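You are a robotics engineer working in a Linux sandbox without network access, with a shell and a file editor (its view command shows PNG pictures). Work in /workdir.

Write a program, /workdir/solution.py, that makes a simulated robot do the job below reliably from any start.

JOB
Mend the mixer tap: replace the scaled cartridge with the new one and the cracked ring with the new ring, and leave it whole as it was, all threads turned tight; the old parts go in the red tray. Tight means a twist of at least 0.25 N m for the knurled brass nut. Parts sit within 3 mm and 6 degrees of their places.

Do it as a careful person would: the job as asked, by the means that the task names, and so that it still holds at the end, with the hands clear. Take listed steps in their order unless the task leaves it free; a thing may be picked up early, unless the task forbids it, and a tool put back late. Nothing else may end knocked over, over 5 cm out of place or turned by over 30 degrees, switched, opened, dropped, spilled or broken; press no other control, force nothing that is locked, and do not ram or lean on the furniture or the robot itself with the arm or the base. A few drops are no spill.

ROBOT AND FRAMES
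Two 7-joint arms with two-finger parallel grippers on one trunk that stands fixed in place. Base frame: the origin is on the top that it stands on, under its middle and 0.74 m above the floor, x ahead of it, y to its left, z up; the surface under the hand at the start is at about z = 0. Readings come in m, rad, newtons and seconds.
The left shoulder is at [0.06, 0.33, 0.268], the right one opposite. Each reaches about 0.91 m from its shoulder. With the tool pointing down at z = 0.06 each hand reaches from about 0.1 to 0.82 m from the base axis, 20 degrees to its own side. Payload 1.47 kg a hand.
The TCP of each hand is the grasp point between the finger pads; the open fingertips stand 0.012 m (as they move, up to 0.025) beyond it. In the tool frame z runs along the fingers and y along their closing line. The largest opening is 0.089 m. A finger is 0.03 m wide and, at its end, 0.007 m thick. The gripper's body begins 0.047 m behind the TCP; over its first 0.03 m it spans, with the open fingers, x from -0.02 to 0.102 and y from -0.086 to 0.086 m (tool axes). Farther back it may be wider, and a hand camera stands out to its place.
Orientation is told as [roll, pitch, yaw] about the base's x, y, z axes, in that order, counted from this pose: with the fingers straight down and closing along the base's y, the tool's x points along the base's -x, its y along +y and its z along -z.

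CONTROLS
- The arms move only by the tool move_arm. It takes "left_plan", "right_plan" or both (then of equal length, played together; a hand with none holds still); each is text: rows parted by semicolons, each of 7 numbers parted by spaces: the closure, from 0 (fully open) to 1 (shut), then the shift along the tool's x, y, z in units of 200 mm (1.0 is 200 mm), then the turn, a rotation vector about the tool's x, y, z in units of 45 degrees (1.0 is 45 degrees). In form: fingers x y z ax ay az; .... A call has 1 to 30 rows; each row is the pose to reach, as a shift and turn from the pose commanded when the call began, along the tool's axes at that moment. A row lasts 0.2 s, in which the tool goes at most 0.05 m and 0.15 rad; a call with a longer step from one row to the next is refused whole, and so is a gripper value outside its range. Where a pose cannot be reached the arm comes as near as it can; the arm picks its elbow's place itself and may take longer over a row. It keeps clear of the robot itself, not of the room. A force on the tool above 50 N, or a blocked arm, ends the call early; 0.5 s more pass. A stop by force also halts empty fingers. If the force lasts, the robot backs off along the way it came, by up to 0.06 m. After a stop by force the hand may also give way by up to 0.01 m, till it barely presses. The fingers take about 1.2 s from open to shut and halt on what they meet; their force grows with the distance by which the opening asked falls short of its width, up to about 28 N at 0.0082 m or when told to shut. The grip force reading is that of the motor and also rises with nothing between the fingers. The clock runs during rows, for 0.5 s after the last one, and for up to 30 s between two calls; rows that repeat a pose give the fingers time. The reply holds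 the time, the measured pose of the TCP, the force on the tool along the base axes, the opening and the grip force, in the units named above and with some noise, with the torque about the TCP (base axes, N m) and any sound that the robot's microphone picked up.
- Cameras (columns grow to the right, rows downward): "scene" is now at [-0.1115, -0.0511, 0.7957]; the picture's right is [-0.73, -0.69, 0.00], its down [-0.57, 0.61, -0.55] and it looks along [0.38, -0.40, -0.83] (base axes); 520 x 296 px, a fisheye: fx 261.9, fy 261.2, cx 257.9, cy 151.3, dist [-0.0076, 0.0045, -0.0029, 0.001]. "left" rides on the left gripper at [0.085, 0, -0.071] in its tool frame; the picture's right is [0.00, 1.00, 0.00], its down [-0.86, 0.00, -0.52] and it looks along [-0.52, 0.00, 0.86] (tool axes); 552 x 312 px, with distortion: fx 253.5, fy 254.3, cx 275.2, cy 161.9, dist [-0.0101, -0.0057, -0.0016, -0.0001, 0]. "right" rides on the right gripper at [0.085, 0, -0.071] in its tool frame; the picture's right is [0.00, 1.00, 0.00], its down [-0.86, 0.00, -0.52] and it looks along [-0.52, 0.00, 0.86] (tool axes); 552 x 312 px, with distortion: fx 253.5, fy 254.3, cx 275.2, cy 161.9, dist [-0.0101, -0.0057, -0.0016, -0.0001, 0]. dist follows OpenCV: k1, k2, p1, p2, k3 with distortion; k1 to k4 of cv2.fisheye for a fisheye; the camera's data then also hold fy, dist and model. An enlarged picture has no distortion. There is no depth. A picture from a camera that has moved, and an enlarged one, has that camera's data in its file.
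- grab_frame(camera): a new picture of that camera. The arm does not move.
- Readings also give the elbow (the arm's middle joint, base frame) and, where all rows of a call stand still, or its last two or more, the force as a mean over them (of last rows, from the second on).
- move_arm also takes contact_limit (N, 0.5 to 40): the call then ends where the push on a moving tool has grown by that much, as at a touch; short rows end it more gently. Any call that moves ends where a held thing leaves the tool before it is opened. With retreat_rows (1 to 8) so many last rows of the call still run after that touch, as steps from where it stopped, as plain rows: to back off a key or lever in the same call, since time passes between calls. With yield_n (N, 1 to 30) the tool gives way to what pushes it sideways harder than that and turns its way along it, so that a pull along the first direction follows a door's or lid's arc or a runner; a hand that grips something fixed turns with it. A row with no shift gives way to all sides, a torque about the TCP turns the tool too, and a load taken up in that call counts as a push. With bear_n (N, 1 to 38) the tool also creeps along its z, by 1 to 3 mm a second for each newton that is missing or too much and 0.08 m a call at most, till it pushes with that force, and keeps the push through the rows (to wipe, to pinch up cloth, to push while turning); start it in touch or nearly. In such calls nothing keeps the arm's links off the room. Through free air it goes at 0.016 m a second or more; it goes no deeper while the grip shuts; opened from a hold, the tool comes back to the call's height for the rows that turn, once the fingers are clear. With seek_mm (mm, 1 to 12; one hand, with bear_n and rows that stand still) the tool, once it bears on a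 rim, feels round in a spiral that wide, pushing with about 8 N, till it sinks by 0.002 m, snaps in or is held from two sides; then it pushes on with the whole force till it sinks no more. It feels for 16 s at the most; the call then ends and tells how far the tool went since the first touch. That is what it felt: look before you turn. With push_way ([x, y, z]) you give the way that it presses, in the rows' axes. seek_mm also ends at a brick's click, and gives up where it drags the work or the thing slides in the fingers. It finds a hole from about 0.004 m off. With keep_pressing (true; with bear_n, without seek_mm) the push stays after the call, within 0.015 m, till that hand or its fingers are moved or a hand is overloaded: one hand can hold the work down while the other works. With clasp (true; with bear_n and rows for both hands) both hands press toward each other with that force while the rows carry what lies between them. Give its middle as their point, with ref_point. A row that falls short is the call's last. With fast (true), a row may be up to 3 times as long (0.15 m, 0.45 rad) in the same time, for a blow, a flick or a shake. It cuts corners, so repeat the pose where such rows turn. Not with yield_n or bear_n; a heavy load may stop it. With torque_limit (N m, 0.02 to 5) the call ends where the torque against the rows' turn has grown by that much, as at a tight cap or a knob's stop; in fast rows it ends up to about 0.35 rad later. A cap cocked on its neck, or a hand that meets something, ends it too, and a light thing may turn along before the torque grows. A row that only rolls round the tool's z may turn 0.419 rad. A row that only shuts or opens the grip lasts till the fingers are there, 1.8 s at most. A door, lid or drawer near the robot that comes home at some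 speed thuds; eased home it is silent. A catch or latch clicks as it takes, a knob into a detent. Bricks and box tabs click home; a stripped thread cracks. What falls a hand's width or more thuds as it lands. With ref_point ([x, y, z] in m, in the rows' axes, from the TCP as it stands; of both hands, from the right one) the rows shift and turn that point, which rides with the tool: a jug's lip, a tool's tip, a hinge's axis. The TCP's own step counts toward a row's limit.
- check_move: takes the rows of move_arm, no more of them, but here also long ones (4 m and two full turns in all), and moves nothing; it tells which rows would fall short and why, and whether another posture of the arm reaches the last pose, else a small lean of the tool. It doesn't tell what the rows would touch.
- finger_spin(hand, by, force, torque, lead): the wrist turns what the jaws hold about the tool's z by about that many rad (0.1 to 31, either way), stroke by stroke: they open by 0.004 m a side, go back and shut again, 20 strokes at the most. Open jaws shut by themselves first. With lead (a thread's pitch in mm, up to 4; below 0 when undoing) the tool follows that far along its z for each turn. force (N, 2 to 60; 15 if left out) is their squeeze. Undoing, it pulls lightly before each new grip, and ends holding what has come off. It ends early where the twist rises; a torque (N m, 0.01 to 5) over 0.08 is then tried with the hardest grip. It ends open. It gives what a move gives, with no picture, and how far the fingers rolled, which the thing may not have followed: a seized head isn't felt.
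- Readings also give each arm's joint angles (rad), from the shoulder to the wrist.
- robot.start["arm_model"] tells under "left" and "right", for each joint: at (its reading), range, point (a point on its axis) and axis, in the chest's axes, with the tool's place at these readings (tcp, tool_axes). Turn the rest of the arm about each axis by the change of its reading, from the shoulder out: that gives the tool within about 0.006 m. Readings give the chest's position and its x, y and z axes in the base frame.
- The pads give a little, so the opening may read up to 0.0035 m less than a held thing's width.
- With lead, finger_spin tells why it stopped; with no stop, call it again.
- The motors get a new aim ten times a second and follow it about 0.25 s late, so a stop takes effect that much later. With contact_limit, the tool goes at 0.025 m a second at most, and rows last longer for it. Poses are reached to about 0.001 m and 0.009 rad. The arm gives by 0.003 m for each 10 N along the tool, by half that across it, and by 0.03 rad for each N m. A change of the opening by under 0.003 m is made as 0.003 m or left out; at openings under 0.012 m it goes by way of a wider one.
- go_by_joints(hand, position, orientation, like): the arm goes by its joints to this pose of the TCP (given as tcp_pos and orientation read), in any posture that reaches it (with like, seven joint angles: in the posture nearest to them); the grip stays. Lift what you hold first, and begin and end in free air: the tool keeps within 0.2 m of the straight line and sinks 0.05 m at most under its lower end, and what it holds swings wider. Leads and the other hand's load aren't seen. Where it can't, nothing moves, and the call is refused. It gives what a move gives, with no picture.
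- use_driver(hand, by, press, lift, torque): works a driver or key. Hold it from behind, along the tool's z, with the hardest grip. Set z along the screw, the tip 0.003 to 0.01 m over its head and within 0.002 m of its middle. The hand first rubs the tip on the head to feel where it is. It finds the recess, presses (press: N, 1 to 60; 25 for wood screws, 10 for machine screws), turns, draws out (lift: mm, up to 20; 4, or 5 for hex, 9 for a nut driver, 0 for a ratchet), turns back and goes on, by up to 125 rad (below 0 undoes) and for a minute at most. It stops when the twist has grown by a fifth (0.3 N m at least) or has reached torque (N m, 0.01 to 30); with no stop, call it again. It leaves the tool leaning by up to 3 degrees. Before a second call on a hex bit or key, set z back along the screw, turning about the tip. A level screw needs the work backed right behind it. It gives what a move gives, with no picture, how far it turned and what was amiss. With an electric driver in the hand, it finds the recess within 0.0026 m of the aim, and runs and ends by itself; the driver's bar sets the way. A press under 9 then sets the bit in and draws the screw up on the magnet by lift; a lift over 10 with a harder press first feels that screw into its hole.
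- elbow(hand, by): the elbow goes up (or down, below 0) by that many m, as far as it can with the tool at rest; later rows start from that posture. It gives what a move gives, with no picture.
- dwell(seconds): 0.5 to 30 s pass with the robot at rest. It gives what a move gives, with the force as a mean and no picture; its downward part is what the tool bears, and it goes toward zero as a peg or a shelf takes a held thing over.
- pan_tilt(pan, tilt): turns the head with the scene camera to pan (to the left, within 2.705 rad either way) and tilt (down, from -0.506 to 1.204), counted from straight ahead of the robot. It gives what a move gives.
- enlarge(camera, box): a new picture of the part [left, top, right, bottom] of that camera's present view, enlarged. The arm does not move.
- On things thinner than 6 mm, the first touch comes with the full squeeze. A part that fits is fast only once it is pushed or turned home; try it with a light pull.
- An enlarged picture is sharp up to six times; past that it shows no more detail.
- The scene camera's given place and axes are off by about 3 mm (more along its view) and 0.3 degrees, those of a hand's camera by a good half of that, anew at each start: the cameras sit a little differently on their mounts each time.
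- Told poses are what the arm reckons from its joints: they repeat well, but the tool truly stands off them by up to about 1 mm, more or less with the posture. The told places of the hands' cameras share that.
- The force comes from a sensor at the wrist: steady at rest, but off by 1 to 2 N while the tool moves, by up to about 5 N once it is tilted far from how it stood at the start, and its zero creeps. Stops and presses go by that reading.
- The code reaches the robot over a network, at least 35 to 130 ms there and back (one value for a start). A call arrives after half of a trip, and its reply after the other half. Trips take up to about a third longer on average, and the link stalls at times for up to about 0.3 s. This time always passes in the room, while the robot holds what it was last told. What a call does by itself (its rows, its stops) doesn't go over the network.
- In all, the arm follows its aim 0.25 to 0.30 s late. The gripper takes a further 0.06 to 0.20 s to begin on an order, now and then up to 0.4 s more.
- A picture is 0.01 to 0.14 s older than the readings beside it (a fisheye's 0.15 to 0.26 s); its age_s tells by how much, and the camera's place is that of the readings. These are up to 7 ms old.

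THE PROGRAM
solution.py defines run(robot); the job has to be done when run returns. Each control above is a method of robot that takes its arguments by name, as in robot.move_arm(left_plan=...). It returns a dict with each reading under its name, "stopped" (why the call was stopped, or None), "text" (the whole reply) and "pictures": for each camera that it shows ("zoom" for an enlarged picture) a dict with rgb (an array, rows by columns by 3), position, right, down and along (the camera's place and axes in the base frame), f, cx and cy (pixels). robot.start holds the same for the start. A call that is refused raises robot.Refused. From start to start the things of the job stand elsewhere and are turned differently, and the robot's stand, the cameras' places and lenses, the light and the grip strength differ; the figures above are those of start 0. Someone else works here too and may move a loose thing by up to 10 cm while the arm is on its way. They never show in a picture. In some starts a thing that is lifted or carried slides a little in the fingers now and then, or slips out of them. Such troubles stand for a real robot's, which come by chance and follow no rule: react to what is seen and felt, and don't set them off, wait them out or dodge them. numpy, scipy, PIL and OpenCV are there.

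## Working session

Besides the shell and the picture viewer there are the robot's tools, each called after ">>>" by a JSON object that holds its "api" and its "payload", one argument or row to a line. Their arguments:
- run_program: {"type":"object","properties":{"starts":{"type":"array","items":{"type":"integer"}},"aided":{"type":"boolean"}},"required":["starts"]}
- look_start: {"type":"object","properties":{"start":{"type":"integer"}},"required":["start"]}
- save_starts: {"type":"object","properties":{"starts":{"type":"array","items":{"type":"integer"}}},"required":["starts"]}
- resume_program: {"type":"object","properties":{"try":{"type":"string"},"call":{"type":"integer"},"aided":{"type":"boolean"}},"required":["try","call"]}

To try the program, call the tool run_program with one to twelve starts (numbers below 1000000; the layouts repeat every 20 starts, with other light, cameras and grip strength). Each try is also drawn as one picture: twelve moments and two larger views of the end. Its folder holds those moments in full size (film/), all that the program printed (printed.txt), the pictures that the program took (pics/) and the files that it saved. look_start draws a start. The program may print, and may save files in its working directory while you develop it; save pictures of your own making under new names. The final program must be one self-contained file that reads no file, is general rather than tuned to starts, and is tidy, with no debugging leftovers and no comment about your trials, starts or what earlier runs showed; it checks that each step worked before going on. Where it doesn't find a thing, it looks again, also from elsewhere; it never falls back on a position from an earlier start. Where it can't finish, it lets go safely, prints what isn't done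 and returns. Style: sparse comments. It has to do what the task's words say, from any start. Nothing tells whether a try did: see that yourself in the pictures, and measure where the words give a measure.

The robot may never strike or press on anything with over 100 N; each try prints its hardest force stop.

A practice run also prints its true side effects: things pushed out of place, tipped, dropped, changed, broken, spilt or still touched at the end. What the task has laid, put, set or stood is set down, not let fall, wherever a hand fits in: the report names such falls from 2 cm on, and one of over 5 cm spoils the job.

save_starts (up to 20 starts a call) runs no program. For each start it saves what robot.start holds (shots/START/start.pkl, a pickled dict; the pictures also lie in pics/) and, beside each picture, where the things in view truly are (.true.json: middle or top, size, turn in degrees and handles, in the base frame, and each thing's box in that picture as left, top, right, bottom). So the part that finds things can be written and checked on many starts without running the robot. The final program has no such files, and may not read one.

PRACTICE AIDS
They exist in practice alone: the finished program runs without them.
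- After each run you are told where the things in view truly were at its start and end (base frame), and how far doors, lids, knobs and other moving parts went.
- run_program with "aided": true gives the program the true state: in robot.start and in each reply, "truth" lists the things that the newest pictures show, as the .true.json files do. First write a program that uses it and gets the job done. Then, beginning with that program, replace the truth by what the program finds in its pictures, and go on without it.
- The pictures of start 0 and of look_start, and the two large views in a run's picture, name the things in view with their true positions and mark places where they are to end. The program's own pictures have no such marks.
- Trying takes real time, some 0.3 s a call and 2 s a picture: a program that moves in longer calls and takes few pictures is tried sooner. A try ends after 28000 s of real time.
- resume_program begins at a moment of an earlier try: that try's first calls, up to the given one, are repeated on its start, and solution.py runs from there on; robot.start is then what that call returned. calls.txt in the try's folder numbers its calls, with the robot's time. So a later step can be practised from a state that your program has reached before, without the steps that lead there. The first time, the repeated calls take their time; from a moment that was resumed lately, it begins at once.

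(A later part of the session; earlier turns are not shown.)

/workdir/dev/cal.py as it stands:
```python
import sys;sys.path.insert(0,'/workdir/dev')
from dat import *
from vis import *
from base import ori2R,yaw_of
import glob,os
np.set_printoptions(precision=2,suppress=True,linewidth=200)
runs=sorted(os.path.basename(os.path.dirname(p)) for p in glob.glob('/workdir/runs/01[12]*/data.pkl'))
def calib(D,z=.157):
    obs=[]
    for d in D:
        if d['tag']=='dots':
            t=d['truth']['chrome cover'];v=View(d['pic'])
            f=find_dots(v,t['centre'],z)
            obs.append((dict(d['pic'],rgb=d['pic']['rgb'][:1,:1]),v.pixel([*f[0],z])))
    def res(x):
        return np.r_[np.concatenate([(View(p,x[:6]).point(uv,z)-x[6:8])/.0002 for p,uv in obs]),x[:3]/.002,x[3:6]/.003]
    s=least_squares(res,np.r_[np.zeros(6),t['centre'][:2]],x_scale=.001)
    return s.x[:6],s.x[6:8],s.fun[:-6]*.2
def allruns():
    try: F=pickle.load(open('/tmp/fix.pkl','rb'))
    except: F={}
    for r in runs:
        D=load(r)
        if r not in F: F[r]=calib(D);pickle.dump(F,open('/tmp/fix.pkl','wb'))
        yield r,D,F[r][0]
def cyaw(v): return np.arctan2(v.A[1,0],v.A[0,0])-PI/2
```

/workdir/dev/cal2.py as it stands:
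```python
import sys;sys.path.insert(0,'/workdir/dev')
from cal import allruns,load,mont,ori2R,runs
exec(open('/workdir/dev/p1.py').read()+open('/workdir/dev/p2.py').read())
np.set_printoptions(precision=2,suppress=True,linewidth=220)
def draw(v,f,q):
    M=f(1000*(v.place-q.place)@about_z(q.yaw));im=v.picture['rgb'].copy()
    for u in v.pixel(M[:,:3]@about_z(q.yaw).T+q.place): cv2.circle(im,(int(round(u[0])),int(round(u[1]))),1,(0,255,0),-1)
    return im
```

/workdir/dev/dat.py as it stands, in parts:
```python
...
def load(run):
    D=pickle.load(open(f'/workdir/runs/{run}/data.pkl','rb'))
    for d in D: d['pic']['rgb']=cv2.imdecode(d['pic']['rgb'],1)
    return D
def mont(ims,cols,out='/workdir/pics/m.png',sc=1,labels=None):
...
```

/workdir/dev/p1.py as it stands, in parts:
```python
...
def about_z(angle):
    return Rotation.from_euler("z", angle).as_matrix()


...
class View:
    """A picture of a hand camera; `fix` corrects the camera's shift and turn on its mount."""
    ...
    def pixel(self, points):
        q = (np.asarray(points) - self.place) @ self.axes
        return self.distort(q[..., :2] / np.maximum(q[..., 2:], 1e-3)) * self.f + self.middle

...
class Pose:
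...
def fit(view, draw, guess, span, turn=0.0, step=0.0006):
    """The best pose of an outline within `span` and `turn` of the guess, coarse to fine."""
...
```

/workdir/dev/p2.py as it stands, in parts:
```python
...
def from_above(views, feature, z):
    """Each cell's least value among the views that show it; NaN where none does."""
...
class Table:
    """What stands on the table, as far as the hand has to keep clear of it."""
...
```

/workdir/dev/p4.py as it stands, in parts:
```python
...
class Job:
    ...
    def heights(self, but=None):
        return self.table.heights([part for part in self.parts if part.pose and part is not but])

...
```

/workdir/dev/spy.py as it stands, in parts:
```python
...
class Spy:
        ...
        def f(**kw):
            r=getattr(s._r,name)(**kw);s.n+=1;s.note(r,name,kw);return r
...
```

```bash
cd /workdir && sed -i 's|s/0\\.\\(\[0-9\]\\)/.\\1/g|s/\\b0\\.\\([0-9]\\)/.\\1/g|' dev/lg && cat > dev/shw.py <<'E'
import sys;sys.path.insert(0,'/workdir/dev')
from cal2 import *
def tile(d,w=420,h=300,ov=True):
    v=View(d['pic'],d['fix']);im=d['pic']['rgb'];k=min(w/im.shape[1],h/im.shape[0])
    im=cv2.resize(im,None,fx=k,fy=k,interpolation=cv2.INTER_AREA if k<1 else cv2.INTER_LINEAR)
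    for j,(n,p,y,s) in enumerate(d.get('fits',[]) if ov else []):
        M=globals()[n](1000*(v.place-p)@about_z(y))
        for u in ((v.pixel(M[:,:3]@about_z(y).T+p)+.5)*k-.5)[::2]:
            if 0<=u[0]<im.shape[1]-1 and 0<=u[1]<im.shape[0]-1: im[int(round(u[1])),int(round(u[0]))]=[(255,0,0),(0,255,0),(255,255,0)][j%3]
    return im
if __name__=='__main__':
    ims=[];L=[]
    for a in sys.argv[1:]:
        r,sel=a.split(':',1);D=load(r)
        for i,d in enumerate(D):
            if (str(i) in sel.split(',') or (not sel[0].isdigit() and all(x in d['tag'] for x in sel.split('+')))): ims.append(tile(d));L.append('%s %d %s %s'%(r[-8:],i,d['tag'][-22:],' '.join('%.2f'%f[3] for f in d.get('fits',[]))))
    mont(ims[:12],3,labels=L);print(len(ims))
E
grep " pic " runs/015_start8/log.txt | tail -20 | cut -c1-90; python3 dev/shw.py 015_start8:sight_tap+cover 015_start8:check_grip+cover  015_start8:check_grip+new_ring
```

```text
201 pic 44 push_on/offer/bring/fetch/locate/search:new_ring left
202 pic 45 push_on/offer/bring/fetch/locate/search/measure:new_ring zoom
205 pic 46 push_on/offer/bring/fetch/locate/measure:new_ring zoom
209 pic 47 push_on/offer/bring/fetch/take/measure:new_ring zoom
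214 pic 48 push_on/offer/bring/sight_tap/measure_tap/measure:new_cartridge zoom
216 pic 49 push_on/offer/bring/check_grip:new_ring zoom
224 pic 50 offer/bring/fetch/locate/measure:nut zoom
230 pic 51 offer/bring/fetch/take/measure:nut zoom
235 pic 52 offer/bring/sight_tap/measure_tap/measure:new_ring zoom
237 pic 53 offer/bring/check_grip:nut zoom
244 pic 54  zoom
253 pic 55 push_on/offer/bring/fetch/locate/measure:cover zoom
259 pic 56 push_on/offer/bring/fetch/take/measure:cover zoom
264 pic 57 push_on/offer/bring/sight_tap/measure_tap/measure:nut zoom
266 pic 58 push_on/offer/bring/check_grip:cover zoom
277 pic 59 push_on/offer/bring/fetch/locate/measure:lever zoom
283 pic 60 push_on/offer/bring/fetch/take/measure:lever zoom
288 pic 61 push_on/offer/bring/sight_tap/measure_tap/measure:cover zoom
290 pic 62 push_on/offer/bring/sight_tap/measure_tap/measure:cover zoom
294 pic 63 push_on/offer/bring/sight_tap/measure_tap/measure:cover zoom
7
```

View /workdir/pics/m.png

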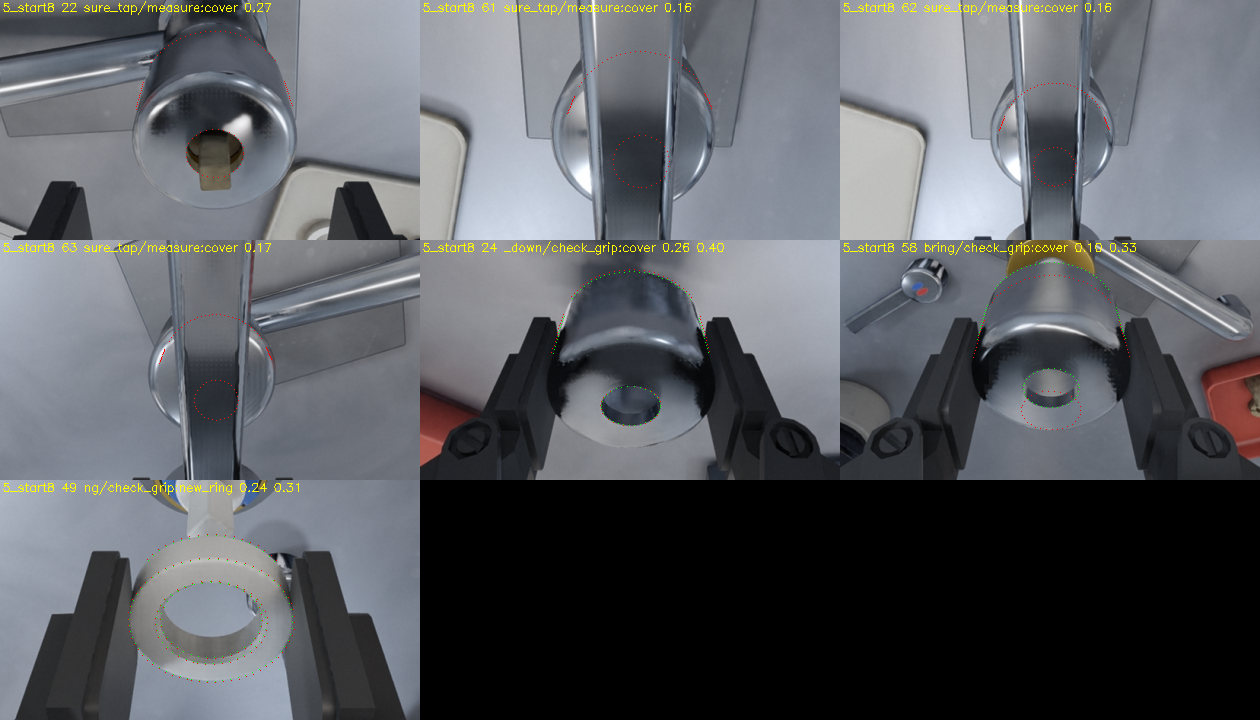

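```bash
cd /workdir && cat > dev/bias.py <<'E'
import sys;sys.path.insert(0,'/workdir/dev')
from cal2 import *
import pickle,os
N={'chrome lever':'lever','chrome cover':'cover','knurled brass nut':'nut','cracked ring':'ring','new ring':'ring','scaled cartridge':'cartridge','new cartridge':'cartridge'}
SEAT=dict(lever=.133,cover=.095,nut=.098,ring=.112,cartridge=.078)
def cases():
    if os.path.exists('/tmp/cases.pkl'): return pickle.load(open('/tmp/cases.pkl','rb'))
    C=[]
    for r,D,fix in allruns():
        g=[d for d in D if d['tag']=='grip']
        for d,n in zip(g,['chrome lever','chrome cover','knurled brass nut','cracked ring','scaled cartridge']):
            t=d['truth'][n];c=np.array(d['truth']['chrome cover' if 'lever' in n else n]['centre'])
            if abs(t['foot_top_z'][0]-SEAT[N[n]])<.0006 and 'cartridge' not in n: C.append((r,n,d['pic'],fix,np.r_[c[:2],SEAT[N[n]]],np.radians(t['yaw'])))
    for r in ['013_start1','013_start4','013_start8','015_start1','015_start8']:
        for d in load(r):
            if 'fetch/take' in d['tag'] and d.get('fits') and d['fits'][0][3]>.17:
                f=d['fits'][0];C.append((r,d['tag'].split(':')[-1],d['pic'],d['fix'],f[1],f[2]))
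    pickle.dump(C,open('/tmp/cases.pkl','wb'));return C
def bias(key,f,C):
    o=[]
    for r,n,pic,fix,p,y in C:
        if key in n:
            v=View(pic,fix);a=fit(v,f,Pose(p,y),(.002,.002,0));b=fit(v,f,a,(.003,.003,.003),step=.0003)
            o.append((n[:3],(b.place[2]-p[2])*1e3,a.score,b.score))
    print(key,' '.join('%s%+.1f'%x[:2] for x in o),'| mean %.2f sd %.2f score %.2f %.2f'%(np.mean([x[1] for x in o]),np.std([x[1] for x in o]),np.mean([x[2] for x in o]),np.mean([x[3] for x in o])))
if __name__=='__main__':
    C=cases()
    for k in ['lever','cover','nut','ring','cartridge']: bias(k,globals()[k+'_outline'],C)
E
time python3 dev/bias.py
```

```text
lever chr-0.6 chr-0.6 chr-0.2 chr+0.1 chr-0.9 chr-0.1 chr+0.7 chr-0.8 chr+1.0 chr-0.3 chr+1.0 chr+0.0 chr-0.4 chr-1.6 chr+0.0 chr-0.3 lev-1.2 lev-1.2 | mean -0.30 sd 0.71 score 0.43 0.47
cover chr-0.7 chr-1.0 chr-0.4 chr+0.2 chr-1.2 chr-0.7 chr+0.6 chr-1.5 chr+0.8 chr-0.7 chr+0.6 chr-0.1 chr-1.0 chr-1.8 chr-0.4 chr-0.8 cov-2.0 cov-1.1 cov-1.2 | mean -0.66 sd 0.77 score 0.26 0.33
nut nut-0.3 nut-0.0 nut+0.3 nut-0.3 | mean -0.08 sd 0.23 score 0.49 0.50
ring cra-1.2 cra-1.3 cra-0.9 cra-0.2 cra-1.3 cra-0.7 cra+0.5 cra-1.4 cra+0.3 cra-1.2 cra+0.4 cra-0.6 cra-0.9 cra-2.2 cra-0.8 cra-0.7 new-1.8 new-0.2 new-0.9 new-1.1 new-1.2 | mean -0.82 sd 0.66 score 0.28 0.30
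cartridge new-1.4 new+0.3 new-0.3 new-0.8 new-1.2 | mean -0.66 sd 0.63 score 0.31 0.32
real	0m34.957s
user	0m32.391s
sys	0m2.349s
```

```bash
cd /workdir && ls runs/015_start13/film | tail -3; cat > /tmp/c.py <<'E'
import sys;sys.path.insert(0,'/workdir/dev')
from cal2 import *
ims=[]
for r in ['015_start1','015_start4','015_start8','015_start13']:
    D=load(r);V=[View(d['pic']) for d in D if d['tag']=='survey' and d['cam']!='zoom']
    T=Table(V);t=D[-1]['truth'];T.tap=Pose(np.r_[D[3]['truth']['chrome cover']['centre'][:2],0],np.radians(t['mixer tap body']['yaw']))
    g=from_above(V,lambda v:v.picture['rgb'][...,1],0);h=T.heights([])
    im=np.dstack([np.nan_to_num(g)]*3);im[...,0]+=80*T.taken;im[...,2]+=120*(h>0)
    ims.append(cv2.resize(np.clip(im,0,255).astype(np.uint8)[::-1,::-1],None,fx=1.5,fy=1.5));print(len(V))
import glob
f=cv2.imread('/workdir/runs/015_start13/film.png')[...,::-1];ims+= [f[620:930,:630],f[620:930,640:1270]]
mont(ims,2)
E
python3 /tmp/c.py; dev/lg 015_start8 130 150 | grep "take_off:scaled" | cut -c1-130; grep -o "stopped: it turns too hard.*" runs/015_start8/log.txt
```

```text
09_77s.png
10_88s.png
11_88s.png
4
4
4
4
132 265.8 take_off:scaled_cartridge/sight_tap/travel l [.4249,-.2086,.234] [-.002,-.002,.257] F [-.3,.0,-.1] M [.0,-.05,-.01] g .0
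133 268.0 take_off:scaled_cartridge/sight_tap/travel l [.3495,.0981,.2356] [.0,.0,.595] F [-.3,.4,.2] M [-.06,-.06,-.01] g .05 0
134 270.2 take_off:scaled_cartridge/sight_tap/travel l [.3496,.098,.1851] [.005,.0,.594] F [-.3,.4,-.1] M [-.06,-.05,-.01] g .05 0
143 279.5 take_off:scaled_cartridge l [.3509,.0988,.1493] [-.002,.005,.593] F [1.8,-1.3,-4.6] M [-.03,-.1,-.01] g .0092 28
144 280.3 take_off:scaled_cartridge l [.3507,.0989,.1493] [-.005,.003,.593] F [2.9,-2.0,-9.1] M [-.13,-.24,.0] g .0092 28
145 281.1 take_off:scaled_cartridge l [.3502,.0991,.1497] [-.005,.003,.593] F [4.0,-2.7,-12.8] M [-.13,-.29,-.01] g .0092 28
146 281.9 take_off:scaled_cartridge l [.3492,.0996,.1503] [.0,.005,.593] F [1.8,-2.1,-13.6] M [-.14,-.27,-.02] g .0092 28
147 282.7 take_off:scaled_cartridge l [.3487,.0995,.1522] [-.002,.004,.593] F [2.3,-1.5,-13.5] M [-.12,-.27,-.01] g .0092 28
148 283.5 take_off:scaled_cartridge l [.3489,.0993,.1537] [.0,.005,.593] F [1.9,-2.1,-14.6] M [-.1,-.25,-.01] g .0092 28
149 284.3 take_off:scaled_cartridge l [.3489,.0995,.1556] [.0,.005,.593] F [2.3,-2.1,-14.7] M [-.13,-.23,-.02] g .0092 28
150 285.1 take_off:scaled_cartridge l [.349,.0995,.1572] [.0,.005,.593] F [2.4,-2.1,-14.7] M [-.14,-.25,-.02] g .0092 28
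stopped: it turns too hard, or the strokes slip, at about 0.80 N m
```

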